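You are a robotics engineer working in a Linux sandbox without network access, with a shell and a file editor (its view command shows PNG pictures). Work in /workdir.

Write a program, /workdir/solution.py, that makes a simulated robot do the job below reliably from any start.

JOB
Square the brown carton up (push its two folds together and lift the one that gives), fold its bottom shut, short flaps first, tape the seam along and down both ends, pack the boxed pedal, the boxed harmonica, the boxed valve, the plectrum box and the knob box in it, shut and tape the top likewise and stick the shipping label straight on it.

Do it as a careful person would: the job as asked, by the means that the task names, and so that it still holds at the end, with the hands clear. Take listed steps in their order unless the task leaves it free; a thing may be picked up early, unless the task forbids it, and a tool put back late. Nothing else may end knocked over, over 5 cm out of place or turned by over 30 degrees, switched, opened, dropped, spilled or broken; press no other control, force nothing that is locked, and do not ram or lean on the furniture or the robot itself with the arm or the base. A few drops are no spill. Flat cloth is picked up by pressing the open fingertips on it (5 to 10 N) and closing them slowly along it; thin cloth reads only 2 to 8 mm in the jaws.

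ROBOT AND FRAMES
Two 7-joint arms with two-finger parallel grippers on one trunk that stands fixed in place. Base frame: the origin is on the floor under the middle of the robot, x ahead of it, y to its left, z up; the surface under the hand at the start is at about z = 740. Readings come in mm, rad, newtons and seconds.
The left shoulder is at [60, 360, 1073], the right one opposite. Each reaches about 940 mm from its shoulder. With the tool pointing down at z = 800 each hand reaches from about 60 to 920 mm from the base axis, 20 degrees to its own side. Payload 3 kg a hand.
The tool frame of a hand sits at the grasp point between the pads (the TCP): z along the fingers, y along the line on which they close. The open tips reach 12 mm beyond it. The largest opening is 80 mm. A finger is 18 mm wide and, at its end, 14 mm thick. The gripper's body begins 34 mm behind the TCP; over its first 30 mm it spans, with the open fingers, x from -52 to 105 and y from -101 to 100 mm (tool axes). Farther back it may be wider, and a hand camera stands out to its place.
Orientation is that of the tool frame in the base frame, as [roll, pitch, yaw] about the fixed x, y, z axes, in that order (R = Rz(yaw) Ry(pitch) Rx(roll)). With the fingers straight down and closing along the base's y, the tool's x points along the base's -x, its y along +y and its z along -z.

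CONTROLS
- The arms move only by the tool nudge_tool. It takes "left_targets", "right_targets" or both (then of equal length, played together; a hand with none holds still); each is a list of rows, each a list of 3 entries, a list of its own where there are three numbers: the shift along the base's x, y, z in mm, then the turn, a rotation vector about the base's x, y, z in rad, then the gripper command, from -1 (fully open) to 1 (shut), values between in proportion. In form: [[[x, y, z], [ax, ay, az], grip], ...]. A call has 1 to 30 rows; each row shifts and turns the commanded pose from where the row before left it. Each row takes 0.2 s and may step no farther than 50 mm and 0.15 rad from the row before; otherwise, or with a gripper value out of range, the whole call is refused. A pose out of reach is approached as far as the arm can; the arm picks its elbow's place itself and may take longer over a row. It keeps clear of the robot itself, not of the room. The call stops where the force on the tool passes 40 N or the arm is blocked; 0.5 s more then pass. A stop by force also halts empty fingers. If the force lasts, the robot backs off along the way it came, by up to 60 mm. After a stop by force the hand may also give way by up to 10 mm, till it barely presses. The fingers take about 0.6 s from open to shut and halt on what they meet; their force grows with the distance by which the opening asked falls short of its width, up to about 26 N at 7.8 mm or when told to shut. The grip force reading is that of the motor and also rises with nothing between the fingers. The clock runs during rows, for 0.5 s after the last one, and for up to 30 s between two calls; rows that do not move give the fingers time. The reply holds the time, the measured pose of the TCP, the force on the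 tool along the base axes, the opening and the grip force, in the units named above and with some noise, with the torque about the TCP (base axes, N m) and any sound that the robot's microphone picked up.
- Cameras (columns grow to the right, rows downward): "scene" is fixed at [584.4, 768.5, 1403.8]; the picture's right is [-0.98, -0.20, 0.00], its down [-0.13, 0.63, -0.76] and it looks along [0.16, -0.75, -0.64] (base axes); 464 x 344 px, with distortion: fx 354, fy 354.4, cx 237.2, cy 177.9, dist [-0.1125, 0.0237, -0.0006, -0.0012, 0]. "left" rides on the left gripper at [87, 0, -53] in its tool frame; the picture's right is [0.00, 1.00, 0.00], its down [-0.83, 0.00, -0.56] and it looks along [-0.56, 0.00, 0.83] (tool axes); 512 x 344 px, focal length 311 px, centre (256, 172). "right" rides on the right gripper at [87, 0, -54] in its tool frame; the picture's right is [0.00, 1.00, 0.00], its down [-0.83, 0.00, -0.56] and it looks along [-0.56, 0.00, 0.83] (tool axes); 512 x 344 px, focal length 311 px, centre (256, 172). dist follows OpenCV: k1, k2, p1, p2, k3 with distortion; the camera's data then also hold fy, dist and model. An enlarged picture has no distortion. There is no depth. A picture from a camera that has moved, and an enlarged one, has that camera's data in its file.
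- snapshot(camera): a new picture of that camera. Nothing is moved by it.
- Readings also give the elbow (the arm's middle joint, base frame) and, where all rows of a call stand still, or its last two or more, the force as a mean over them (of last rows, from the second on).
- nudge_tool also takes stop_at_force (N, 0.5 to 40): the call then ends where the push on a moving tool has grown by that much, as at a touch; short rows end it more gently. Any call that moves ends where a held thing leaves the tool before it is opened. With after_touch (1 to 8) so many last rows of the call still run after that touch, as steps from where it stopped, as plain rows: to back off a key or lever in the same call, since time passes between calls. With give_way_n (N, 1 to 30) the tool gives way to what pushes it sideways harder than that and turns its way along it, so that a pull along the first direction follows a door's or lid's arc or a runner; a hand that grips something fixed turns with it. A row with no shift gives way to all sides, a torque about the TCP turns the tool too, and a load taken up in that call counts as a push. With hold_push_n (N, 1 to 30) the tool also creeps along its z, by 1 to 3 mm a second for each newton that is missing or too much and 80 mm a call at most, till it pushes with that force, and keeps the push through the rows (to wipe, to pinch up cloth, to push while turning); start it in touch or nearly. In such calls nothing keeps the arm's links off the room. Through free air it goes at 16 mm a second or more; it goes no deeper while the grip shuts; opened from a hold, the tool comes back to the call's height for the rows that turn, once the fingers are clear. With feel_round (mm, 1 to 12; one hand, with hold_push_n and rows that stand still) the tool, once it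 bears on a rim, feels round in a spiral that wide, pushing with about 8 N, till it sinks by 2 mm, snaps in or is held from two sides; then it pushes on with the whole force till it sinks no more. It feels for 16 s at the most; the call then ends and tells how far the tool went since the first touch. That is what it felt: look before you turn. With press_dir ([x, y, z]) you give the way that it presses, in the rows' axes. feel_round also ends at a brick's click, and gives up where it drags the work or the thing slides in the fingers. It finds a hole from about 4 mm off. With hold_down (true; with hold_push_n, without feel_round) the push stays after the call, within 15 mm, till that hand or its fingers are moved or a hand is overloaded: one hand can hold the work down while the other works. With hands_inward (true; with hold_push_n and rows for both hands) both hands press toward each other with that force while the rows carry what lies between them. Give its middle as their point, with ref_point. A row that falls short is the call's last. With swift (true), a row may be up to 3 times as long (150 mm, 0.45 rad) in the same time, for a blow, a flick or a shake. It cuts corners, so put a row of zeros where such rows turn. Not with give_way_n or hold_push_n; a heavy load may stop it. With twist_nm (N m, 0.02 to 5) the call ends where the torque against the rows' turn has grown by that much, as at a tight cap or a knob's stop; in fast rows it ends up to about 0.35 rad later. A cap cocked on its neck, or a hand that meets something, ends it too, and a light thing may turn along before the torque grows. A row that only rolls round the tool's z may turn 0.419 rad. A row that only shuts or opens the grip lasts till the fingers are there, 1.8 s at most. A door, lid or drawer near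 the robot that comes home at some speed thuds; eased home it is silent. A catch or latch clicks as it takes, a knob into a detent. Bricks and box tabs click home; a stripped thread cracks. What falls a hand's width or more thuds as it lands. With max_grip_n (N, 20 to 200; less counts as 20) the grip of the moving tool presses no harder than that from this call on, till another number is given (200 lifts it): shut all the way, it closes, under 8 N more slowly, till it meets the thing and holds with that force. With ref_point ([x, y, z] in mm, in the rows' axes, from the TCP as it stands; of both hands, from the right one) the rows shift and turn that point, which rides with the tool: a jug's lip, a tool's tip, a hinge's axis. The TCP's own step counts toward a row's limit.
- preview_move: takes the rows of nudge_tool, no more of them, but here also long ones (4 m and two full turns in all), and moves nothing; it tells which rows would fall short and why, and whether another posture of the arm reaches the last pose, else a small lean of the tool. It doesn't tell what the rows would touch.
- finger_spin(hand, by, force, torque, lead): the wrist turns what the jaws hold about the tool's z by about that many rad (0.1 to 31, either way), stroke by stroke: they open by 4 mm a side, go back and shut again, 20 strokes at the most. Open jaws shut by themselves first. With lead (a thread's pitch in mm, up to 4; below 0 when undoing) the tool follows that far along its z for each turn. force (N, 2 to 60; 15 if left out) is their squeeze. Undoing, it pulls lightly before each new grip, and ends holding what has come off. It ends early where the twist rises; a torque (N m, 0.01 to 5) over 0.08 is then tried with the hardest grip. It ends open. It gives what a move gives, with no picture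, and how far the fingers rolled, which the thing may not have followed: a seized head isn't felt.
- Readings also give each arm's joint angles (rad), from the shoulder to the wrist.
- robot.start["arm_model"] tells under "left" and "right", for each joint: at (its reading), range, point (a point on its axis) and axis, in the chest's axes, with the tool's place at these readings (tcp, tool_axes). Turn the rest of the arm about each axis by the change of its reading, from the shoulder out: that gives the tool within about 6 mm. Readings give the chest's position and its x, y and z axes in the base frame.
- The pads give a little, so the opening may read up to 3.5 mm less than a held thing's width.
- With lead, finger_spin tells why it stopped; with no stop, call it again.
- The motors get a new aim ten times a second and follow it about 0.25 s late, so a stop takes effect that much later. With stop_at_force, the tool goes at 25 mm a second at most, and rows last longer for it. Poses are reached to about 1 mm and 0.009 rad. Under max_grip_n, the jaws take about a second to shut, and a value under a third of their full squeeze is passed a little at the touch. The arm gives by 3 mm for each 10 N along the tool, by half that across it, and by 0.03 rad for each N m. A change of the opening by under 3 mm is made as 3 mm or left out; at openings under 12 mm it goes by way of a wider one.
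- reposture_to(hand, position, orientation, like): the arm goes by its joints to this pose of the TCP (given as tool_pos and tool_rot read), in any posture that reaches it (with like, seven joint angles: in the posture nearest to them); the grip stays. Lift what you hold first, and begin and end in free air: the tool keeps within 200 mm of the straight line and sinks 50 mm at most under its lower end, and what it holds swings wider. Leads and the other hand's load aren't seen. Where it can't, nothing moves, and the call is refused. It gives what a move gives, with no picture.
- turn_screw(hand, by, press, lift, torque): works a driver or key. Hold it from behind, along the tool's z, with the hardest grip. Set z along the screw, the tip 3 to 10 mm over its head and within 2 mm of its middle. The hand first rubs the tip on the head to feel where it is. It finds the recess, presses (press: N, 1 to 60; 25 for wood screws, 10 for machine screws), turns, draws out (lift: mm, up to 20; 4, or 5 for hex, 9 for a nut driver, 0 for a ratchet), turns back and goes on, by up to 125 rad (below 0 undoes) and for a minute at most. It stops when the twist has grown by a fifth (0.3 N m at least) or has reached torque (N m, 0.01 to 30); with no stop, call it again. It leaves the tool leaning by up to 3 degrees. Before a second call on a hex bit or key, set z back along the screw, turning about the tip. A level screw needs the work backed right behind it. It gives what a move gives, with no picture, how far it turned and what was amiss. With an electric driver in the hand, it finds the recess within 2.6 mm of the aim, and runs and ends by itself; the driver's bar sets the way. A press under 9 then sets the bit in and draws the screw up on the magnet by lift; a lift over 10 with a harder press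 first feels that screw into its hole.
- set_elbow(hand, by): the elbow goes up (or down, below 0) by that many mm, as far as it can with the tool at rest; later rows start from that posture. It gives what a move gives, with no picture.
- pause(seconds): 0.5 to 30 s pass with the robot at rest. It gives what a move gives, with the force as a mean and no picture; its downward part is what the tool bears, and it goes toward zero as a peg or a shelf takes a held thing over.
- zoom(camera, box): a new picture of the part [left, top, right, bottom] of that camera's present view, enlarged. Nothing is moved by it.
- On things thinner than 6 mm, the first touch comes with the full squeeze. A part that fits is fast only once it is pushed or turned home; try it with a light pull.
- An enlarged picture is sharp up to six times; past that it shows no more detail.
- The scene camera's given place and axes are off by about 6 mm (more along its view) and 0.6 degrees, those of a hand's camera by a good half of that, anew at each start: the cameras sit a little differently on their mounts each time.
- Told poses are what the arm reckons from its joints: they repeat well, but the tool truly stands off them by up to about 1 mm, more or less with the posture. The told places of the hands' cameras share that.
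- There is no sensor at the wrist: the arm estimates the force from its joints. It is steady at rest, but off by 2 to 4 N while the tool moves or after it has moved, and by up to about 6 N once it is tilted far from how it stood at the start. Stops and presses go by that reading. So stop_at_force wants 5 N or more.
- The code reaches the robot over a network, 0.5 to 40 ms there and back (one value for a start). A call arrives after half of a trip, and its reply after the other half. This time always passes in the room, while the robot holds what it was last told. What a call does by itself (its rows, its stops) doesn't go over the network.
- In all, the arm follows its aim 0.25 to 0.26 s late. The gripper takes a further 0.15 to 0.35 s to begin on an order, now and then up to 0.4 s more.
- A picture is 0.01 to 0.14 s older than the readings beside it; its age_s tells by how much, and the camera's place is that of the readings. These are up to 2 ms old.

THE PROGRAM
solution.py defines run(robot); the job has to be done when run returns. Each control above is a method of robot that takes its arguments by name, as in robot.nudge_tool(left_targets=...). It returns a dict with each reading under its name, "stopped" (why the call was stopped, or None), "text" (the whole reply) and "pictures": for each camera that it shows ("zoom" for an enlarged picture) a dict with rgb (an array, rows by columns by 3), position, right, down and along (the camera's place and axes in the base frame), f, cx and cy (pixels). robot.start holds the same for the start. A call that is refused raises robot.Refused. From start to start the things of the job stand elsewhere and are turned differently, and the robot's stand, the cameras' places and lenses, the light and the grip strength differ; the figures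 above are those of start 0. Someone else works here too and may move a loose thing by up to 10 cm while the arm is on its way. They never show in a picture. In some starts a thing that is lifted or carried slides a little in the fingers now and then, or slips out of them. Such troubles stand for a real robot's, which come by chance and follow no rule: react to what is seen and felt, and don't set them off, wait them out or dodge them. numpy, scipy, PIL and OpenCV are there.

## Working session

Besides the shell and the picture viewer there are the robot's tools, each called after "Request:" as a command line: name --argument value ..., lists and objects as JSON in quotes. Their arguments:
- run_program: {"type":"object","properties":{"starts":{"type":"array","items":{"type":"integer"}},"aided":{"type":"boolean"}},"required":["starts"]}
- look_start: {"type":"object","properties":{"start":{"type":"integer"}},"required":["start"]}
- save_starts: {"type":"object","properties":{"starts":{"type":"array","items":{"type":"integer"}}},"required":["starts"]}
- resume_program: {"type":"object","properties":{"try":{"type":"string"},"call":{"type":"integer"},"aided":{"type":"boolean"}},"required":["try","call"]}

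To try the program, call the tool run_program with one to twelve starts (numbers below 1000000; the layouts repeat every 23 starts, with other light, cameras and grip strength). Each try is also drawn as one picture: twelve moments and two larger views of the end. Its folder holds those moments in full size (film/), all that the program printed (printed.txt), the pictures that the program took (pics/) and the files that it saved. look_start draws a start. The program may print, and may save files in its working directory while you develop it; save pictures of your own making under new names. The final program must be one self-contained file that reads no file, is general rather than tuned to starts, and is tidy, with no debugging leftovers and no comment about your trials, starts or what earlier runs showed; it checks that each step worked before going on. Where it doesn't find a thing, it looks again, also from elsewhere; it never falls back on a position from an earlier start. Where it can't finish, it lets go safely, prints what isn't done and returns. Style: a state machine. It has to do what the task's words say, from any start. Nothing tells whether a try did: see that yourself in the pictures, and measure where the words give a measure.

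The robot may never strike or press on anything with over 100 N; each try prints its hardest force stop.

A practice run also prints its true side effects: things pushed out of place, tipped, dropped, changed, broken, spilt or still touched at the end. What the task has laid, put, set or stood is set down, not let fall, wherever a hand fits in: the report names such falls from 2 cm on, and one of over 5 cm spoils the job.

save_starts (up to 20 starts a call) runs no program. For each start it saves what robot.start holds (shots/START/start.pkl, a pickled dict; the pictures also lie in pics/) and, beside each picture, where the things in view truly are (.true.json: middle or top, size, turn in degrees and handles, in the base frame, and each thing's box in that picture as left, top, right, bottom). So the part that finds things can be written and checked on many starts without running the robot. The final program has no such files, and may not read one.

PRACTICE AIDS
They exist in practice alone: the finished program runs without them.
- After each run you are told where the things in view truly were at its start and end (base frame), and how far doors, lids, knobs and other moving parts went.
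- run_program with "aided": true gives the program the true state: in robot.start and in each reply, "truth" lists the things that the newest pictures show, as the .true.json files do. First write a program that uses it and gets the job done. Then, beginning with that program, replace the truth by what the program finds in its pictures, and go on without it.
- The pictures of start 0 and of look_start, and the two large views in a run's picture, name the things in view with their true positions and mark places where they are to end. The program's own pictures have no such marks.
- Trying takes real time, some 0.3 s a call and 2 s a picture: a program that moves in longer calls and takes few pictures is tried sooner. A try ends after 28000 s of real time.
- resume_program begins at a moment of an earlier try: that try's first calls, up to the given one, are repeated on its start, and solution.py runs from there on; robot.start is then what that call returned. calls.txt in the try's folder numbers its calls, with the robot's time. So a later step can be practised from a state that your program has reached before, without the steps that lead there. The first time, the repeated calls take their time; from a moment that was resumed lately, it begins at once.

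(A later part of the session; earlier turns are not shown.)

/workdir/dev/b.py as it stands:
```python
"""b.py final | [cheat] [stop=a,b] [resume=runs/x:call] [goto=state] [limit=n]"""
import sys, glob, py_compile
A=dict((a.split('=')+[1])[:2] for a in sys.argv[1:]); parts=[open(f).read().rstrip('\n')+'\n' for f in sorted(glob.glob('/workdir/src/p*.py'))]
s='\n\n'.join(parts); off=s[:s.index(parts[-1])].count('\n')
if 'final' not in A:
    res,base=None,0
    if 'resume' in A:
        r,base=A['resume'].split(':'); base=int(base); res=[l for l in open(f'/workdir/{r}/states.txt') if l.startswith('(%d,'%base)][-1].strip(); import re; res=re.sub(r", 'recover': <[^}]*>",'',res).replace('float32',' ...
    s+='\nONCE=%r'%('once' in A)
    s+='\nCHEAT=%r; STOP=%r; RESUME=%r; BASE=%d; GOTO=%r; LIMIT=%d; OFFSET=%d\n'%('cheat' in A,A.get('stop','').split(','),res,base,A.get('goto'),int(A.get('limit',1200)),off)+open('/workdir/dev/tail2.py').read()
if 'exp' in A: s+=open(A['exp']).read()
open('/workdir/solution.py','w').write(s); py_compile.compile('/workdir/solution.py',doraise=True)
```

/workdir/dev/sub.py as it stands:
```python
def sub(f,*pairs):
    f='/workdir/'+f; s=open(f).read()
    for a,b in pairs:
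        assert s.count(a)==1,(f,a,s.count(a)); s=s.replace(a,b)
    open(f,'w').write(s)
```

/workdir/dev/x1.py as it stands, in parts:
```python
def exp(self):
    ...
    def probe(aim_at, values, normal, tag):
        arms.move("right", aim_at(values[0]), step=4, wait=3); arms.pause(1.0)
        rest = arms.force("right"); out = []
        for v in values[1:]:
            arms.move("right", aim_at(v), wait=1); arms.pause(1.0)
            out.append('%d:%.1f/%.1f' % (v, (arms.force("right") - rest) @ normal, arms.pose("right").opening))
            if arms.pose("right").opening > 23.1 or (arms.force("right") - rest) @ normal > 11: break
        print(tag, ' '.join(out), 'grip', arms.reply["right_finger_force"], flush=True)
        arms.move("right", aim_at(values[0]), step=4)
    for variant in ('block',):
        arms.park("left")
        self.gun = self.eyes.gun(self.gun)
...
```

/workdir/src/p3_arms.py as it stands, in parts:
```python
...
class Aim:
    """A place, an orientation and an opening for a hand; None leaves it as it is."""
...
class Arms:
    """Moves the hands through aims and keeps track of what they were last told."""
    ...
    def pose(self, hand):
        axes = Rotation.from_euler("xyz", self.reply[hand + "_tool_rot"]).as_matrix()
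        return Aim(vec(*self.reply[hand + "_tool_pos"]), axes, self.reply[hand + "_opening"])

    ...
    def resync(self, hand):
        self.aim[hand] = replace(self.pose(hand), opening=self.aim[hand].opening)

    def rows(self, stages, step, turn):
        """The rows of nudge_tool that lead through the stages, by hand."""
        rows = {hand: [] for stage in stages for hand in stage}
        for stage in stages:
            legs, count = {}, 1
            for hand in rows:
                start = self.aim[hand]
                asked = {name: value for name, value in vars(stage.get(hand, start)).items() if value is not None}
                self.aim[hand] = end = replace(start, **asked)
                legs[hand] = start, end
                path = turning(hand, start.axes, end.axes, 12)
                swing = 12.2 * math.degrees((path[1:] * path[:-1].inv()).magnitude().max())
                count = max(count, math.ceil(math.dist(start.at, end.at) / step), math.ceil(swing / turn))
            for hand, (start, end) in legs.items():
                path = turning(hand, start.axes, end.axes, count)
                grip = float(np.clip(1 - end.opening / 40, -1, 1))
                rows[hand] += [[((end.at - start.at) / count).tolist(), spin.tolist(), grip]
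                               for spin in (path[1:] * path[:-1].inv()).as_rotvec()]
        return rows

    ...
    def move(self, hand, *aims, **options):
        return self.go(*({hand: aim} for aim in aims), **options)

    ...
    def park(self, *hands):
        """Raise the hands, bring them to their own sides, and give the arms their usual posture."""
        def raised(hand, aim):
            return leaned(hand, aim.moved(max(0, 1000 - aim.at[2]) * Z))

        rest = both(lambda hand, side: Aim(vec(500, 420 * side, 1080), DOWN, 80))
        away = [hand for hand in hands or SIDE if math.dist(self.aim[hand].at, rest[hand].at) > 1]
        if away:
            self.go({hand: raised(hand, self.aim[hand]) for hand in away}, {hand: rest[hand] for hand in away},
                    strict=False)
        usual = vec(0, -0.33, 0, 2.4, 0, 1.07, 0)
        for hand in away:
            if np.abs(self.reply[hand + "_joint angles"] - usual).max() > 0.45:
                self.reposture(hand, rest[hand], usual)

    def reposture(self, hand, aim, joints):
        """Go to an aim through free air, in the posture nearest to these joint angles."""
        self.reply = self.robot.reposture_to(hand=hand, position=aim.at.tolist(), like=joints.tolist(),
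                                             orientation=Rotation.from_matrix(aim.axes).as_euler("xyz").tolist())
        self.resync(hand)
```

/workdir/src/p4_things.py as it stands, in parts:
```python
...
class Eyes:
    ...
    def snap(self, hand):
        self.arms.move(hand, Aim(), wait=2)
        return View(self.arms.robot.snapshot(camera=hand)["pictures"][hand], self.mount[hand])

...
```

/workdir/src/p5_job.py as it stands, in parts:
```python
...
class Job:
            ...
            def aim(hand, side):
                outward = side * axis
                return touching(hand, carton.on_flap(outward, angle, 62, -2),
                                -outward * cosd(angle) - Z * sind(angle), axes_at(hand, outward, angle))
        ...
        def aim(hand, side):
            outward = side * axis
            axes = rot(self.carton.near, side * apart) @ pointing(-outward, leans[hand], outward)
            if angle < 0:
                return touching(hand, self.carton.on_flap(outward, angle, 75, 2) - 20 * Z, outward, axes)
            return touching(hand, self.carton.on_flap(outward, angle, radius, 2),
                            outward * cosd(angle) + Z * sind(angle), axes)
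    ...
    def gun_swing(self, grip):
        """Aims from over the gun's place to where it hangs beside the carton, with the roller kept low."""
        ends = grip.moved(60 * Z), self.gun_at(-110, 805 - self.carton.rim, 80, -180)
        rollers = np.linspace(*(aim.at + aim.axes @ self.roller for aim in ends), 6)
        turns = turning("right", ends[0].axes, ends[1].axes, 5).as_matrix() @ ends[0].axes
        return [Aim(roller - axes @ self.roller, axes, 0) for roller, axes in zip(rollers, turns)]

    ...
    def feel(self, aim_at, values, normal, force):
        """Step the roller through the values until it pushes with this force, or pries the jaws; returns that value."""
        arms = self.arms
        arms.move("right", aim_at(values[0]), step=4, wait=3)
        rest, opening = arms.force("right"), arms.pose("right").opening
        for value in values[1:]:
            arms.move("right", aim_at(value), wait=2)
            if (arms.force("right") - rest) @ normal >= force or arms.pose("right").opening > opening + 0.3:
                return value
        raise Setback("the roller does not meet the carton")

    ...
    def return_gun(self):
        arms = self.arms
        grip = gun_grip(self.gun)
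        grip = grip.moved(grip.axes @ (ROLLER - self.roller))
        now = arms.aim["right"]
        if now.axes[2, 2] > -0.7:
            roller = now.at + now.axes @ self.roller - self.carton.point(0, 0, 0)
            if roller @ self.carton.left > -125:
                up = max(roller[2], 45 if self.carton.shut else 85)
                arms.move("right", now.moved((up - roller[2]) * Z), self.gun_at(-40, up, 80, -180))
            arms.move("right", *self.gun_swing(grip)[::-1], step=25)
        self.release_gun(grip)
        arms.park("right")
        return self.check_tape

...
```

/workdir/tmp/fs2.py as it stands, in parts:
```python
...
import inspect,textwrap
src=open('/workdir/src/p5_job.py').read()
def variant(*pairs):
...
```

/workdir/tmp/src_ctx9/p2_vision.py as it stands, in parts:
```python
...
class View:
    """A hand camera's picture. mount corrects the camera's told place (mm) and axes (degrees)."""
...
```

```bash
cd /workdir && grep -h "left the tool" runs/062_start7/trace.txt | cut -c1-400; python3 - <<'E'
exec(open('dev/sub.py').read())
sub('src/p3_arms.py',
('''    def rows(self, stages, step, turn):''','''    def settle(self, hand):
        """Let a hand come to rest in free air, and take out what its aim has drifted from where it is."""
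        self.move(hand, Aim(), wait=2)
        if math.dist(self.pose(hand).at, self.aim[hand].at) > 1.5:
            self.resync(hand)

    def rows(self, stages, step, turn):'''),
('''                self.reposture(hand, rest[hand], usual)
''','''                self.reposture(hand, rest[hand], usual)
            elif math.dist(self.pose(hand).at, rest[hand].at) > 2:
                self.settle(hand)
'''),
('''if math.dist(self.aim[hand].at, rest[hand].at) > 1]''','''if math.dist(self.aim[hand].at, rest[hand].at) > 10]'''))
sub('src/p4_things.py',('''        self.arms.move(hand, Aim(), wait=2)
        return View(''','''        self.arms.settle(hand)
        return View('''))
sub('src/p5_job.py',('''        arms.move("right", aim_at(values[0]), step=4, wait=3)
''','''        arms.move("right", aim_at(values[0]), step=4)
        arms.settle("right")
'''),
('''            arms.move("right", *self.gun_swing(grip)[::-1], step=25)
''','''            arms.move("right", *self.gun_swing(grip)[::-1], step=25)
        arms.settle("right")
'''))
E
python3 dev/b.py resume=runs/062_start12:346 limit=420
```

```text
584 1292s return_gun:594 nud r[ 696 -283 1125] F[3 1 2] o0.0 q[-0.4   0.31  0.26  1.8   1.23  1.41  1.07] stopped in row 11 (right hand): the held thing left the tool; the commanded pose is now the measured
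```

Request:
resume_program --try "runs/062_start12" --call 346 --aided true

```text
start 12: the program ran to its end; ended at 1524 s after 365 calls; force stops 0; side effects: none; picture: runs/067_start12/film.png
truly, at the start (base frame, mm): brown carton middle [703.0, -59.0, 742.0], turned -114.0 degrees; boxed pedal middle [820.0, 224.0, 764.0], turned -90.0 degrees; brown carton inside top [662.0, -41.0, 818.0], turned -114.0 degrees; boxed harmonica middle [740.0, 224.0, 757.0], turned -90.0 degrees; boxed valve middle [670.0, 223.0, 759.0], turned -90.0 degrees; plectrum box middle [600.0, 265.0, 756.0], turned -90.0 degrees; knob box middle [600.0, 181.0, 758.0], turned -90.0 degrees; shipping label middle [724.0, -541.0, 815.0], turned -104.0 degrees; brown carton back wall middle [642.0, -196.0, 751.0], turned to 178.0 degrees (shut 90.0, open 0.0); brown carton back top flap middle [723.0, -232.0, 751.0], turned to 0.0 degrees (shut 90.0, open 0.0); red tape gun middle [720.0, -390.0, 769.0], turned 0.0 degrees; brown carton back bottom flap middle [561.0, -161.0, 751.0], turned to 0.0 degrees (shut 90.0, open 0.0); brown carton front top flap middle [784.0, -95.0, 742.0], turned to 0.0 degrees (shut 90.0, open 0.0); goods board middle [710.0, 224.0, 744.0], turned -90.0 degrees; brown carton front bottom flap middle [621.0, -23.0, 742.0], turned to 0.0 degrees (shut 90.0, open 0.0); brown carton left wall middle [717.0, -27.0, 748.0], turned to 2.0 degrees (shut 90.0, open 0.0)
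truly, at the end (base frame, mm): brown carton middle [651.0, -154.0, 792.0], turned 175.0 degrees; shipping label middle [661.0, -43.0, 845.0], turned -95.0 degrees; kitchen scale tare button middle [794.0, 495.0, 899.0], slid to -0.0 (shut 0.0, open 2.0); red tape gun middle [698.0, -390.0, 769.0], turned 0.0 degrees; cress seedling middle [500.0, -770.0, 913.0], turned 80.0 degrees; brown carton front top flap middle [654.0, -116.0, 843.0], turned to 90.2 degrees (shut 90.0, open 0.0); label feeder middle [749.0, -547.0, 777.0], turned -104.0 degrees; brown carton right top flap middle [586.0, -73.0, 839.0], turned to 89.9 degrees (shut 90.0, open 0.0); goods board middle [710.0, 224.0, 744.0], turned -90.0 degrees; kitchen scale middle [880.0, 550.0, 889.0], turned -90.0 degrees
truly, parts that move: brown carton back wall turns from 90 (shut) to 0 (open) degrees: 178 at the start, 45 to 178 on the way, 87.9 at the end; brown carton back top flap turns from 90 (shut) to 0 (open) degrees: 0 at the start, -94.3 to 90.3 on the way, 90.3 at the end; brown carton back bottom flap turns from 90 (shut) to 0 (open) degrees: 0 at the start, -95.2 to 90.3 on the way, 90 at the end; brown carton front top flap turns from 90 (shut) to 0 (open) degrees: 0 at the start, -94.2 to 90.3 on the way, 90.2 at the end; brown carton front bottom flap turns from 90 (shut) to 0 (open) degrees: 0 at the start, -94.5 to 90.3 on the way, 90 at the end; brown carton left wall turns from 90 (shut) to 0 (open) degrees: 2 at the start, 2 to 135.1 on the way, 92.1 at the end; kitchen scale tare button slides from 0 (shut) to 2 (open) mm: -0 at the start, -0 to -0 on the way, -0 at the end; brown carton left bottom flap turns from 90 (shut) to 0 (open) degrees: 0 at the start, -0.2 to 151.4 on the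 way, 89.7 at the end
The carton is packed, taped and labelled.
```

```bash
cd /workdir && cat runs/067_start12/log.txt | cut -c1-140
```

```text
[346] 0s pick
     see carton  658,-78,-5.6,-40,-40,-55,-54,2.3 err 4.0,-0.3,-0.6,-0.4,1.4,0.0,1.0,-0.1  #349 x2
     see goods boxed pedal 821,224,763,-90,0.6  #355 x2
[364] 840s stow
     see goods boxed pedal 662,-68,762,85,1.1  #375 x2
[378] 867s pick
     see carton  658,-78,-5.5,-40,-40,-56,-54,2.3 err 4.0,-0.4,-0.5,-0.1,1.1,-0.1,1.0,-0.0  #381 x2
     see goods boxed harmonica 741,223,755,-90,0.7  #387 x2
[396] 893s stow
     see goods boxed harmonica 681,-69,791,84,0.3  #407 x2
[410] 919s pick
     see carton  658,-78,-5.5,-40,-40,-56,-54,2.3 err 3.8,-0.4,-0.5,-0.1,1.3,-0.1,1.2,0.0  #413 x2
     see goods boxed valve 671,222,755,90,0.9 err 1.1,-0.9,-3.9,-0.1,0.9  #419 x2
[428] 944s stow
     see goods boxed valve 649,-65,794,84,0.4  #442 x2
[445] 972s pick
     see carton  658,-78,-5.5,-40,-40,-56,-54,2.2 err 3.8,-0.6,-0.5,-0.1,1.1,-0.0,1.1,-0.0  #448 x2
     see goods plectrum box 601,264,752,90,0.9 err 0.8,-0.6,-3.9,-0.1,0.9  #454 x2
[463] 998s stow
     see goods plectrum box 664,-92,817,84,0.6 err 1.8,-0.8,2.4,-0.6,-12 BAD #474 x2
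[477] 1024s pick
     see carton  658,-78,-5.5,-40,-40,-56,-54,2.3 err 3.9,-0.4,-0.5,-0.2,1.6,-0.1,1.0,0.0  #480 x2
     see goods knob box 601,180,757,90,0.4  #486 x2
[495] 1050s stow
     see goods knob box 668,-46,816,85,2.2 err 1.7,-1.4,-0.8,0.4,-9.8 BAD #506 x2
[509] 1075s pick
[509] 1075s spread_long
     see carton  658,-78,-5.5,-40,-40,-56,-54,2.2 err 3.8,-0.4,-0.5,-0.1,1.5,-0.2,1.0,-0.0  #512 x2
[515] 1081s fold_short
     see carton  660,-78,-6.3,89,89,-56,-54,1.9 err 3.8,-1.2,-0.3,0.2,1.4,-0.1,1.3,-0.3  #532 x2
[535] 1147s fold_long
     see carton  660,-77,-5.7,90,89,46,45,2.2 err 3.6,-0.2,0.3,0.6,0.9,0.9,-0.4,0.3  #546 x2
[549] 1189s take_gun
     see carton  660,-77,-5.8,89,89,45,45,2.2 err 3.6,-0.3,0.2,0.3,0.7,0.8,-0.1,-0.0  #552 x2
     see gun  737,-376,0.9  #559 x1
[559] 1208s tidy_gun
     see gun  738,-376,0.7  #562 x1
[575] 1235s tidy_gun
     see gun  730,-381,0.0  #578 x1
[578] 1239s take_gun
     see carton  660,-77,-5.6,89,90,45,45,2.0 err 3.6,-0.4,0.4,0.3,1.3,0.5,-0.0,-0.2  #583 x2
     see gun  730,-381,0.3  #591 x1
[599] 1278s tape
[650] 1384s return_gun
[658] 1404s check_tape
     see carton  662,-79,-4.6,90,90,90,90,2.3 err 3.9,-1.2,0.4,0.0,0.0,-0.3,-0.3,0.3  #661 x2
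     see tape_cover  1.0,1.0,0.8  #667 x2
[670] 1420s tidy_gun
     see gun  732,-379,0.3  #675 x1
[675] 1430s take_label
     see carton  661,-79,-4.8,90,90,90,90,2.2 err 3.7,-1.2,0.2,0.0,0.0,-0.3,-0.3,-0.0  #679 x2
     see label  722,-540,-14  #686 x1
[690] 1463s stick_label
[698] 1484s press_label
     see stuck_label  661,-43,-4.7  #701 x1
     see stuck_label  661,-44,-4.8  #709 x1
```

View /workdir/runs/067_start12/film.png

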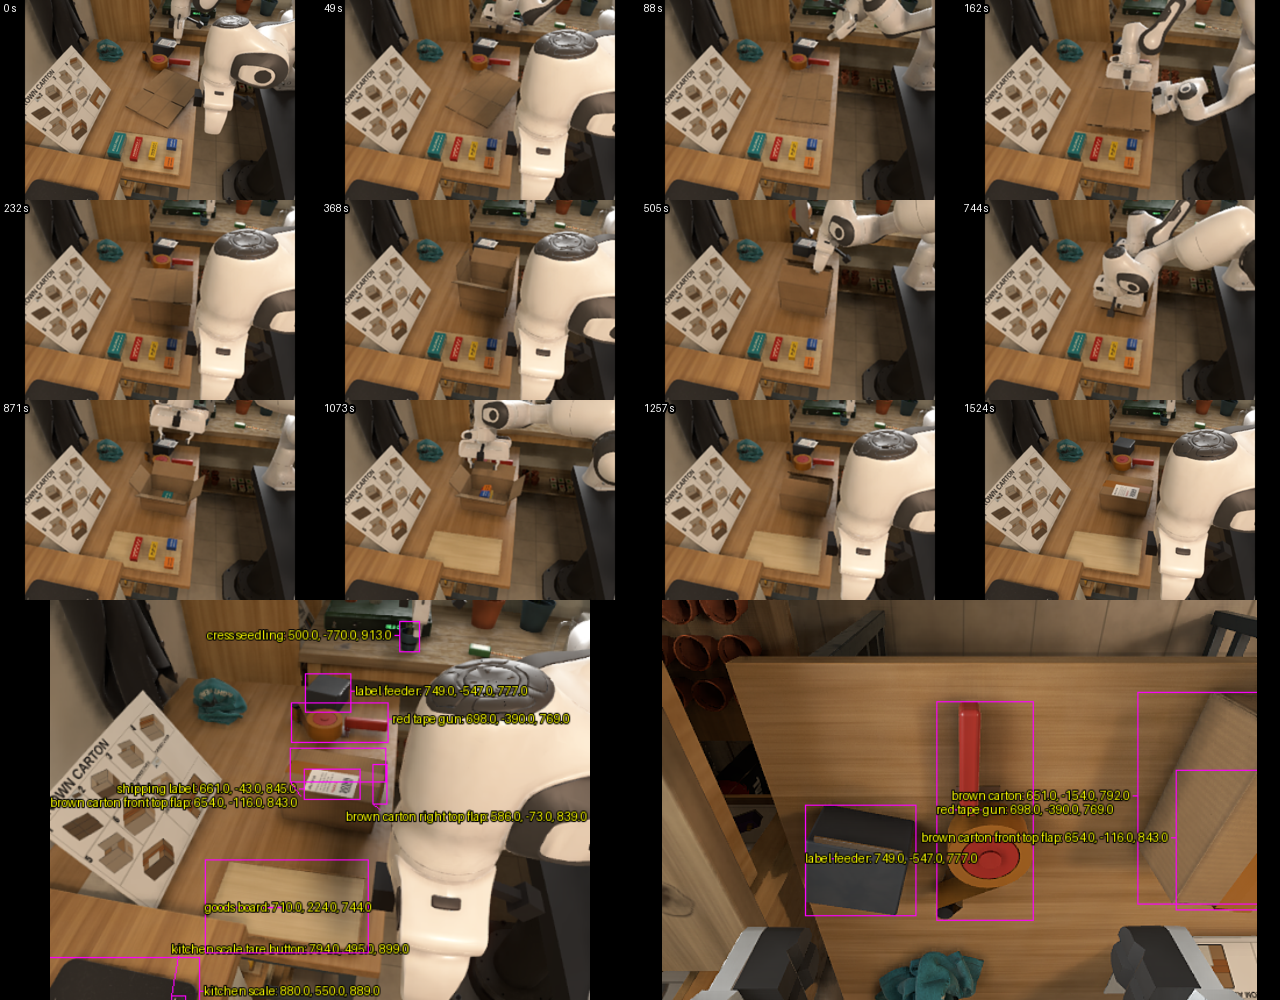

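```bash
cd /workdir && cp -r src tmp/src_ctx11
python3 dev/b.py limit=950
```

```text
(no output)
```

Request:
run_program --starts '[2,3,5,8,9,11,15,16,17,18,20,22]' --aided true

```text
start 2: the program ran to its end; ended at 1540 s after 709 calls; force stops 0; side effects: none; picture: runs/068_start2/film.png
truly, at the start (base frame, mm): brown carton middle [693.0, 17.0, 742.0], turned -94.0 degrees; boxed pedal middle [816.0, 240.0, 764.0], turned -92.0 degrees; brown carton inside top [648.0, 20.0, 818.0], turned -94.0 degrees; boxed harmonica middle [736.0, 242.0, 757.0], turned -92.0 degrees; boxed valve middle [666.0, 244.0, 759.0], turned -92.0 degrees; plectrum box middle [597.0, 288.0, 756.0], turned -92.0 degrees; knob box middle [595.0, 204.0, 758.0], turned -92.0 degrees; shipping label middle [707.0, -494.0, 815.0], turned -104.0 degrees; brown carton back bottom flap middle [593.0, -126.0, 751.0], turned to 0.0 degrees (shut 90.0, open 0.0); red tape gun middle [685.0, -330.0, 769.0], turned 3.0 degrees; brown carton back wall middle [681.0, -132.0, 751.0], turned to 178.0 degrees (shut 90.0, open 0.0); brown carton back top flap middle [770.0, -139.0, 751.0], turned to 0.0 degrees (shut 90.0, open 0.0); goods board middle [706.0, 243.0, 744.0], turned -92.0 degrees; brown carton front bottom flap middle [604.0, 24.0, 742.0], turned to 0.0 degrees (shut 90.0, open 0.0); brown carton left bottom flap middle [610.0, 58.0, 748.0], turned to 0.0 degrees (shut 90.0, open 0.0); brown carton left wall middle [695.0, 52.0, 748.0], turned to 2.0 degrees (shut 90.0, open 0.0)
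truly, at the end (base frame, mm): brown carton middle [660.0, -104.0, 792.0], turned 175.0 degrees; shipping label middle [679.0, 10.0, 845.0], turned -95.0 degrees; cress seedling middle [500.0, -720.0, 913.0], turned 80.0 degrees; red tape gun middle [671.0, -335.0, 769.0], turned 2.0 degrees; label feeder middle [732.0, -500.0, 777.0], turned -104.0 degrees; goods board middle [706.0, 243.0, 744.0], turned -92.0 degrees
truly, parts that move: brown carton back bottom flap turns from 90 (shut) to 0 (open) degrees: 0 at the start, -93 to 90.3 on the way, 90 at the end; brown carton back wall turns from 90 (shut) to 0 (open) degrees: 178 at the start, 45 to 178 on the way, 88.4 at the end; brown carton back top flap turns from 90 (shut) to 0 (open) degrees: 0 at the start, -92.9 to 90.4 on the way, 90.3 at the end; brown carton front bottom flap turns from 90 (shut) to 0 (open) degrees: 0 at the start, -93.7 to 90.3 on the way, 90 at the end; brown carton left bottom flap turns from 90 (shut) to 0 (open) degrees: 0 at the start, 0 to 149.8 on the way, 89.7 at the end; brown carton left wall turns from 90 (shut) to 0 (open) degrees: 2 at the start, 2 to 135 on the way, 91.6 at the end; brown carton front top flap turns from 90 (shut) to 0 (open) degrees: 0 at the start, -93.8 to 90.4 on the way, 90.2 at the end; brown carton left top flap turns from 90 (shut) to 0 (open) degrees: 0 at the start, -69.8 to 142.5 on the way, 90 at the end
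The carton is packed, taped and labelled.

start 3: the program ran to its end; ended at 1651 s after 771 calls; force stops 0; side effects: none; picture: runs/068_start3/film.png
truly, at the start (base frame, mm): brown carton middle [696.0, 43.0, 742.0], turned -82.0 degrees; boxed pedal middle [825.0, 295.0, 764.0], turned -90.0 degrees; brown carton inside top [652.0, 37.0, 818.0], turned -82.0 degrees; boxed harmonica middle [745.0, 295.0, 757.0], turned -90.0 degrees; boxed valve middle [675.0, 295.0, 759.0], turned -90.0 degrees; plectrum box middle [605.0, 337.0, 756.0], turned -90.0 degrees; knob box middle [605.0, 253.0, 758.0], turned -90.0 degrees; brown carton back bottom flap middle [630.0, -118.0, 751.0], turned to 0.0 degrees (shut 90.0, open 0.0); brown carton front bottom flap middle [608.0, 30.0, 742.0], turned to 0.0 degrees (shut 90.0, open 0.0); brown carton right bottom flap middle [639.0, -152.0, 744.0], turned to -0.0 degrees (shut 90.0, open 0.0); brown carton left bottom flap middle [607.0, 66.0, 748.0], turned to 0.0 degrees (shut 90.0, open 0.0); brown carton back wall middle [718.0, -105.0, 751.0], turned to 178.0 degrees (shut 90.0, open 0.0); brown carton left wall middle [691.0, 78.0, 748.0], turned to 2.0 degrees (shut 90.0, open 0.0); red tape gun middle [713.0, -282.0, 769.0], turned -2.0 degrees; goods board middle [715.0, 295.0, 744.0], turned -90.0 degrees; brown carton back top flap middle [806.0, -92.0, 751.0], turned to 0.0 degrees (shut 90.0, open 0.0)
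truly, at the end (base frame, mm): brown carton middle [654.0, -95.0, 792.0], turned 176.0 degrees; shipping label middle [668.0, 15.0, 845.0], turned -95.0 degrees; cress seedling middle [500.0, -670.0, 913.0], turned 80.0 degrees; label feeder middle [713.0, -445.0, 777.0], turned -102.0 degrees; kitchen scale tare button middle [794.0, 595.0, 899.0], slid to -0.0 (shut 0.0, open 2.0); red tape gun middle [688.0, -265.0, 769.0], turned -1.0 degrees; moisture meter middle [169.0, -668.0, 873.0], turned 170.0 degrees; goods board middle [715.0, 295.0, 744.0], turned -90.0 degrees
truly, parts that move: brown carton back bottom flap turns from 90 (shut) to 0 (open) degrees: 0 at the start, -94 to 90.4 on the way, 90 at the end; brown carton front bottom flap turns from 90 (shut) to 0 (open) degrees: 0 at the start, -94.2 to 90.3 on the way, 90 at the end; brown carton right bottom flap turns from 90 (shut) to 0 (open) degrees: -0 at the start, -0 to 145.1 on the way, 89.7 at the end; brown carton left bottom flap turns from 90 (shut) to 0 (open) degrees: 0 at the start, 0 to 149.8 on the way, 89.7 at the end; brown carton back wall turns from 90 (shut) to 0 (open) degrees: 178 at the start, 45 to 178 on the way, 88.4 at the end; brown carton left wall turns from 90 (shut) to 0 (open) degrees: 2 at the start, 2 to 135 on the way, 91.6 at the end; brown carton back top flap turns from 90 (shut) to 0 (open) degrees: 0 at the start, -93.8 to 90.4 on the way, 90.3 at the end; kitchen scale tare button slides from 0 (shut) to 2 (open) mm: -0 at the start, -0 to -0 on the way, -0 at the end
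press_label: the label is not to be seen on the carton
press_label: the label is not to be seen on the carton
press_label: the label is not to be seen on the carton
press_label: the label is not to be seen on the carton
Not done: stick the label on

start 5: the program ran to its end; ended at 1541 s after 706 calls; force stops 0; side effects: none; picture: runs/068_start5/film.png
truly, at the start (base frame, mm): brown carton middle [732.0, 76.0, 742.0], turned -89.0 degrees; boxed pedal middle [836.0, 298.0, 764.0], turned -88.0 degrees; brown carton inside top [688.0, 75.0, 818.0], turned -89.0 degrees; boxed harmonica middle [756.0, 296.0, 757.0], turned -88.0 degrees; boxed valve middle [686.0, 294.0, 759.0], turned -88.0 degrees; plectrum box middle [615.0, 334.0, 756.0], turned -88.0 degrees; knob box middle [618.0, 250.0, 758.0], turned -88.0 degrees; shipping label middle [743.0, -442.0, 815.0], turned -109.0 degrees; brown carton back bottom flap middle [646.0, -75.0, 751.0], turned to 0.0 degrees (shut 90.0, open 0.0); red tape gun middle [683.0, -280.0, 769.0], turned 0.0 degrees; goods board middle [726.0, 295.0, 744.0], turned -88.0 degrees; brown carton left bottom flap middle [647.0, 110.0, 748.0], turned to 0.0 degrees (shut 90.0, open 0.0); brown carton back wall middle [735.0, -74.0, 751.0], turned to 178.0 degrees (shut 90.0, open 0.0); brown carton front bottom flap middle [644.0, 75.0, 742.0], turned to 0.0 degrees (shut 90.0, open 0.0); brown carton left wall middle [732.0, 111.0, 748.0], turned to 2.0 degrees (shut 90.0, open 0.0); brown carton back top flap middle [824.0, -72.0, 751.0], turned to 0.0 degrees (shut 90.0, open 0.0)
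truly, at the end (base frame, mm): brown carton middle [653.0, -93.0, 792.0], turned 173.0 degrees; shipping label middle [667.0, 17.0, 845.0], turned -97.0 degrees; cress seedling middle [500.0, -670.0, 913.0], turned 80.0 degrees; red tape gun middle [689.0, -279.0, 769.0], turned 0.0 degrees; label feeder middle [768.0, -451.0, 777.0], turned -110.0 degrees; goods board middle [726.0, 295.0, 744.0], turned -88.0 degrees
truly, parts that move: brown carton back bottom flap turns from 90 (shut) to 0 (open) degrees: 0 at the start, -92.8 to 90.3 on the way, 90 at the end; brown carton left bottom flap turns from 90 (shut) to 0 (open) degrees: 0 at the start, -0.2 to 147.4 on the way, 89.7 at the end; brown carton back wall turns from 90 (shut) to 0 (open) degrees: 178 at the start, 45 to 178 on the way, 88.1 at the end; brown carton front bottom flap turns from 90 (shut) to 0 (open) degrees: 0 at the start, -93 to 90.3 on the way, 90 at the end; brown carton left wall turns from 90 (shut) to 0 (open) degrees: 2 at the start, 2 to 135 on the way, 91.9 at the end; brown carton back top flap turns from 90 (shut) to 0 (open) degrees: 0 at the start, -92.7 to 90.3 on the way, 90.3 at the end; brown carton front top flap turns from 90 (shut) to 0 (open) degrees: 0 at the start, -93.3 to 90.3 on the way, 90.2 at the end; brown carton left top flap turns from 90 (shut) to 0 (open) degrees: 0 at the start, -70 to 143.5 on the way, 89.9 at the end
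press_label: the label is not to be seen on the carton
The carton is packed, taped and labelled.

start 8: the program ran to its end; ended at 1529 s after 717 calls; force stops 0; side effects: none; picture: runs/068_start8/film.png
truly, at the start (base frame, mm): brown carton middle [745.0, 68.0, 742.0], turned -89.0 degrees; boxed pedal middle [830.0, 284.0, 764.0], turned -92.0 degrees; brown carton inside top [700.0, 67.0, 818.0], turned -89.0 degrees; boxed harmonica middle [750.0, 286.0, 757.0], turned -92.0 degrees; boxed valve middle [680.0, 288.0, 759.0], turned -92.0 degrees; plectrum box middle [612.0, 332.0, 756.0], turned -92.0 degrees; knob box middle [609.0, 248.0, 758.0], turned -92.0 degrees; shipping label middle [680.0, -459.0, 815.0], turned -105.0 degrees; goods board middle [720.0, 287.0, 744.0], turned -92.0 degrees; brown carton back bottom flap middle [659.0, -84.0, 751.0], turned to 0.0 degrees (shut 90.0, open 0.0); brown carton right bottom flap middle [664.0, -119.0, 744.0], turned to -0.0 degrees (shut 90.0, open 0.0); kitchen scale tare button middle [794.0, 595.0, 899.0], slid to -0.0 (shut 0.0, open 2.0); brown carton front bottom flap middle [656.0, 66.0, 742.0], turned to 0.0 degrees (shut 90.0, open 0.0); brown carton left bottom flap middle [659.0, 101.0, 748.0], turned to 0.0 degrees (shut 90.0, open 0.0); brown carton back wall middle [748.0, -82.0, 751.0], turned to 178.0 degrees (shut 90.0, open 0.0); brown carton left wall middle [744.0, 103.0, 748.0], turned to 2.0 degrees (shut 90.0, open 0.0)
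truly, at the end (base frame, mm): brown carton middle [655.0, -96.0, 792.0], turned 174.0 degrees; shipping label middle [680.0, -459.0, 815.0], turned -105.0 degrees; cress seedling middle [500.0, -670.0, 913.0], turned 80.0 degrees; label feeder middle [705.0, -466.0, 777.0], turned -105.0 degrees; red tape gun middle [706.0, -275.0, 769.0], turned -11.0 degrees; moisture meter middle [169.0, -668.0, 873.0], turned 170.0 degrees; goods board middle [720.0, 287.0, 744.0], turned -92.0 degrees; heated propagator warmth selector middle [700.0, -771.0, 894.0], turned to 0.0 degrees (shut 0.0, open 150.0)
truly, parts that move: brown carton back bottom flap turns from 90 (shut) to 0 (open) degrees: 0 at the start, -93.4 to 90.4 on the way, 90 at the end; brown carton right bottom flap turns from 90 (shut) to 0 (open) degrees: -0 at the start, -0 to 139.7 on the way, 89.7 at the end; kitchen scale tare button slides from 0 (shut) to 2 (open) mm: -0 at the start, -0 to -0 on the way, -0 at the end; brown carton front bottom flap turns from 90 (shut) to 0 (open) degrees: 0 at the start, -94.2 to 90.4 on the way, 90 at the end; brown carton left bottom flap turns from 90 (shut) to 0 (open) degrees: 0 at the start, -0.1 to 152.2 on the way, 89.7 at the end; brown carton back wall turns from 90 (shut) to 0 (open) degrees: 178 at the start, 45 to 178 on the way, 88.2 at the end; brown carton left wall turns from 90 (shut) to 0 (open) degrees: 2 at the start, 2 to 135 on the way, 91.8 at the end; heated propagator warmth selector turns from 0 (shut) to 150 (open) degrees: 0 at the start, 0 to 0 on the way, 0 at the end
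check_tape: the carton is not to be seen as it should stand
check_tape: the carton is not to be seen as it should stand
check_tape: the carton is not to be seen as it should stand
check_tape: the carton is not to be seen as it should stand
Not done: tape the top, stick the label on, put the tape gun back

start 9: the program ran to its end; ended at 697 s after 329 calls; force stops 0; side effects: none; picture: runs/068_start9/film.png
truly, at the start (base frame, mm): brown carton middle [693.0, 145.0, 742.0], turned -82.0 degrees; boxed pedal middle [851.0, 386.0, 764.0], turned -94.0 degrees; brown carton inside top [648.0, 138.0, 818.0], turned -82.0 degrees; boxed harmonica middle [772.0, 391.0, 757.0], turned -94.0 degrees; boxed valve middle [702.0, 396.0, 759.0], turned -94.0 degrees; plectrum box middle [635.0, 442.0, 756.0], turned -94.0 degrees; knob box middle [629.0, 358.0, 758.0], turned -94.0 degrees; shipping label middle [760.0, -341.0, 815.0], turned -90.0 degrees; brown carton back bottom flap middle [627.0, -16.0, 751.0], turned to 0.0 degrees (shut 90.0, open 0.0); brown carton back wall middle [715.0, -3.0, 751.0], turned to 178.0 degrees (shut 90.0, open 0.0); red tape gun middle [705.0, -175.0, 769.0], turned -10.0 degrees; brown carton front bottom flap middle [605.0, 132.0, 742.0], turned to 0.0 degrees (shut 90.0, open 0.0); brown carton left bottom flap middle [603.0, 167.0, 748.0], turned to 0.0 degrees (shut 90.0, open 0.0); brown carton back top flap middle [802.0, 10.0, 751.0], turned to 0.0 degrees (shut 90.0, open 0.0); brown carton left wall middle [687.0, 180.0, 748.0], turned to 2.0 degrees (shut 90.0, open 0.0); label feeder middle [786.0, -341.0, 777.0], turned -90.0 degrees
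truly, at the end (base frame, mm): brown carton middle [658.0, -59.0, 866.0], turned -3.0 degrees; boxed pedal middle [851.0, 386.0, 764.0], turned -94.0 degrees; boxed harmonica middle [772.0, 391.0, 757.0], turned -94.0 degrees; boxed valve middle [702.0, 396.0, 759.0], turned -94.0 degrees; shipping label middle [760.0, -341.0, 815.0], turned -90.0 degrees; cress seedling middle [500.0, -570.0, 913.0], turned 80.0 degrees; moisture meter middle [169.0, -568.0, 873.0], turned 170.0 degrees; heated propagator warmth selector middle [700.0, -671.0, 894.0], turned to 0.0 degrees (shut 0.0, open 150.0); brown carton back bottom flap middle [661.0, 65.0, 941.0], turned to 51.5 degrees (shut 90.0, open 0.0); goods board middle [742.0, 393.0, 744.0], turned -94.0 degrees; brown carton back wall middle [663.0, 95.0, 866.0], turned to 89.1 degrees (shut 90.0, open 0.0); label feeder middle [786.0, -341.0, 777.0], turned -90.0 degrees; brown carton left bottom flap middle [587.0, 22.0, 912.0], turned to 91.9 degrees (shut 90.0, open 0.0); kitchen scale tare button middle [794.0, 695.0, 899.0], slid to -0.0 (shut 0.0, open 2.0); heated propagator middle [620.0, -810.0, 1069.0], turned 180.0 degrees; brown carton front bottom flap middle [659.0, -29.0, 941.0], turned to 50.9 degrees (shut 90.0, open 0.0)
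truly, parts that move: brown carton back bottom flap turns from 90 (shut) to 0 (open) degrees: 0 at the start, -92.9 to 90.4 on the way, 51.5 at the end; brown carton back wall turns from 90 (shut) to 0 (open) degrees: 178 at the start, 45 to 178 on the way, 89.1 at the end; brown carton front bottom flap turns from 90 (shut) to 0 (open) degrees: 0 at the start, -93.6 to 90.4 on the way, 50.9 at the end; brown carton left bottom flap turns from 90 (shut) to 0 (open) degrees: 0 at the start, -0.1 to 151.7 on the way, 91.9 at the end; brown carton back top flap turns from 90 (shut) to 0 (open) degrees: 0 at the start, -0.1 to 0.9 on the way, -0.1 at the end; brown carton left wall turns from 90 (shut) to 0 (open) degrees: 2 at the start, 2 to 135 on the way, 90.9 at the end; kitchen scale tare button slides from 0 (shut) to 2 (open) mm: -0 at the start, -0 to -0 on the way, -0 at the end; brown carton front top flap turns from 90 (shut) to 0 (open) degrees: 0 at the start, 0 to 2.3 on the way, 1.3 at the end
tape: stopped in row 19 (right hand): the held thing left the tool; the commanded pose is now the measured one
tidy_gun: the tape gun is not to be seen lying on the table
tidy_gun: the tape gun is not to be seen lying on the table
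tidy_gun: the tape gun is not to be seen lying on the table
tidy_gun: the tape gun is not to be seen lying on the table
tidy_gun: the tape gun is not to be seen lying on the table
tidy_gun: the tape gun is not to be seen lying on the table
tidy_gun: the tape gun is not to be seen lying on the table
tidy_gun: the tape gun is not to be seen lying on the table
Not done: tape the bottom, turn the carton upright, pack the boxed pedal, pack the boxed harmonica, pack the boxed valve, pack the plectrum box, pack the knob box, fold the top, tape the top, stick the label on, put the tape gun back

start 11: the program ran to its end; ended at 1585 s after 714 calls; force stops 0; side effects: none; picture: runs/068_start11/film.png
truly, at the start (base frame, mm): brown carton middle [740.0, 96.0, 742.0], turned -90.0 degrees; boxed pedal middle [858.0, 344.0, 764.0], turned -91.0 degrees; brown carton inside top [695.0, 96.0, 818.0], turned -90.0 degrees; boxed harmonica middle [778.0, 345.0, 757.0], turned -91.0 degrees; boxed valve middle [708.0, 346.0, 759.0], turned -91.0 degrees; plectrum box middle [639.0, 389.0, 756.0], turned -91.0 degrees; knob box middle [638.0, 305.0, 758.0], turned -91.0 degrees; shipping label middle [745.0, -424.0, 815.0], turned -92.0 degrees; brown carton back bottom flap middle [650.0, -54.0, 751.0], turned to 0.0 degrees (shut 90.0, open 0.0); brown carton back wall middle [739.0, -54.0, 751.0], turned to 178.0 degrees (shut 90.0, open 0.0); red tape gun middle [748.0, -232.0, 769.0], turned 0.0 degrees; brown carton front bottom flap middle [651.0, 96.0, 742.0], turned to 0.0 degrees (shut 90.0, open 0.0); brown carton back top flap middle [828.0, -55.0, 751.0], turned to 0.0 degrees (shut 90.0, open 0.0); brown carton left bottom flap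 middle [655.0, 131.0, 748.0], turned to 0.0 degrees (shut 90.0, open 0.0); brown carton left wall middle [740.0, 131.0, 748.0], turned to 2.0 degrees (shut 90.0, open 0.0); goods board middle [748.0, 346.0, 744.0], turned -91.0 degrees
truly, at the end (base frame, mm): brown carton middle [660.0, -59.0, 792.0], turned -179.0 degrees; shipping label middle [659.0, 82.0, 845.0], turned -89.0 degrees; cress seedling middle [550.0, -620.0, 913.0], turned 80.0 degrees; label feeder middle [771.0, -425.0, 777.0], turned -92.0 degrees; goods board middle [748.0, 346.0, 744.0], turned -91.0 degrees; heated propagator warmth selector middle [750.0, -721.0, 894.0], turned to 0.0 degrees (shut 0.0, open 150.0); kitchen scale tare button middle [844.0, 645.0, 899.0], slid to -0.0 (shut 0.0, open 2.0)
truly, parts that move: brown carton back bottom flap turns from 90 (shut) to 0 (open) degrees: 0 at the start, -93.2 to 90.4 on the way, 90 at the end; brown carton back wall turns from 90 (shut) to 0 (open) degrees: 178 at the start, 45 to 178 on the way, 88.3 at the end; brown carton front bottom flap turns from 90 (shut) to 0 (open) degrees: 0 at the start, -94.1 to 90.4 on the way, 90 at the end; brown carton back top flap turns from 90 (shut) to 0 (open) degrees: 0 at the start, -93.5 to 90.5 on the way, 90.3 at the end; brown carton left bottom flap turns from 90 (shut) to 0 (open) degrees: 0 at the start, 0 to 151.6 on the way, 89.7 at the end; brown carton left wall turns from 90 (shut) to 0 (open) degrees: 2 at the start, 2 to 135 on the way, 91.7 at the end; kitchen scale tare button slides from 0 (shut) to 2 (open) mm: -0 at the start, -0 to -0 on the way, -0 at the end; brown carton front top flap turns from 90 (shut) to 0 (open) degrees: 0 at the start, -94.5 to 90.4 on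 the way, 90.2 at the end
The carton is packed, taped and labelled.

start 15: the program ran to its end; ended at 1929 s after 916 calls; force stops 0; side effects: none; picture: runs/068_start15/film.png
truly, at the start (base frame, mm): brown carton middle [689.0, 53.0, 742.0], turned -102.0 degrees; boxed pedal middle [814.0, 290.0, 764.0], turned -91.0 degrees; brown carton inside top [645.0, 62.0, 818.0], turned -102.0 degrees; boxed harmonica middle [734.0, 292.0, 757.0], turned -91.0 degrees; boxed valve middle [664.0, 294.0, 759.0], turned -91.0 degrees; plectrum box middle [595.0, 337.0, 756.0], turned -91.0 degrees; knob box middle [593.0, 253.0, 758.0], turned -91.0 degrees; shipping label middle [762.0, -440.0, 815.0], turned -95.0 degrees; brown carton back bottom flap middle [571.0, -76.0, 751.0], turned to 0.0 degrees (shut 90.0, open 0.0); goods board middle [704.0, 293.0, 744.0], turned -91.0 degrees; brown carton left bottom flap middle [613.0, 104.0, 748.0], turned to 0.0 degrees (shut 90.0, open 0.0); brown carton front bottom flap middle [602.0, 71.0, 742.0], turned to 0.0 degrees (shut 90.0, open 0.0); brown carton back wall middle [658.0, -94.0, 751.0], turned to 178.0 degrees (shut 90.0, open 0.0); brown carton right wall middle [651.0, -129.0, 744.0], turned to 2.0 degrees (shut 90.0, open 0.0); brown carton left wall middle [696.0, 87.0, 748.0], turned to 2.0 degrees (shut 90.0, open 0.0)
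truly, at the end (base frame, mm): brown carton middle [659.0, -95.0, 792.0], turned 176.0 degrees; shipping label middle [762.0, -440.0, 815.0], turned -95.0 degrees; cress seedling middle [500.0, -670.0, 913.0], turned 80.0 degrees; red tape gun middle [695.0, -287.0, 769.0], turned -2.0 degrees; goods board middle [704.0, 293.0, 744.0], turned -91.0 degrees; moisture meter middle [169.0, -668.0, 873.0], turned 170.0 degrees; label feeder middle [788.0, -442.0, 777.0], turned -95.0 degrees
truly, parts that move: brown carton back bottom flap turns from 90 (shut) to 0 (open) degrees: 0 at the start, -93.4 to 90.4 on the way, 90 at the end; brown carton left bottom flap turns from 90 (shut) to 0 (open) degrees: 0 at the start, 0 to 152.5 on the way, 89.7 at the end; brown carton front bottom flap turns from 90 (shut) to 0 (open) degrees: 0 at the start, -93.8 to 90.4 on the way, 90 at the end; brown carton back wall turns from 90 (shut) to 0 (open) degrees: 178 at the start, 45 to 178 on the way, 88.5 at the end; brown carton right wall turns from 90 (shut) to 0 (open) degrees: 2 at the start, 2 to 135 on the way, 91.5 at the end; brown carton left wall turns from 90 (shut) to 0 (open) degrees: 2 at the start, 2 to 135 on the way, 91.5 at the end; brown carton back top flap turns from 90 (shut) to 0 (open) degrees: 0 at the start, -93.6 to 90.4 on the way, 90.3 at the end; brown carton front top flap turns from 90 (shut) to 0 (open) degrees: 0 at the start, -93 to 90.4 on the way, 90.2 at the end
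take_gun: the carton is not to be seen as it should stand
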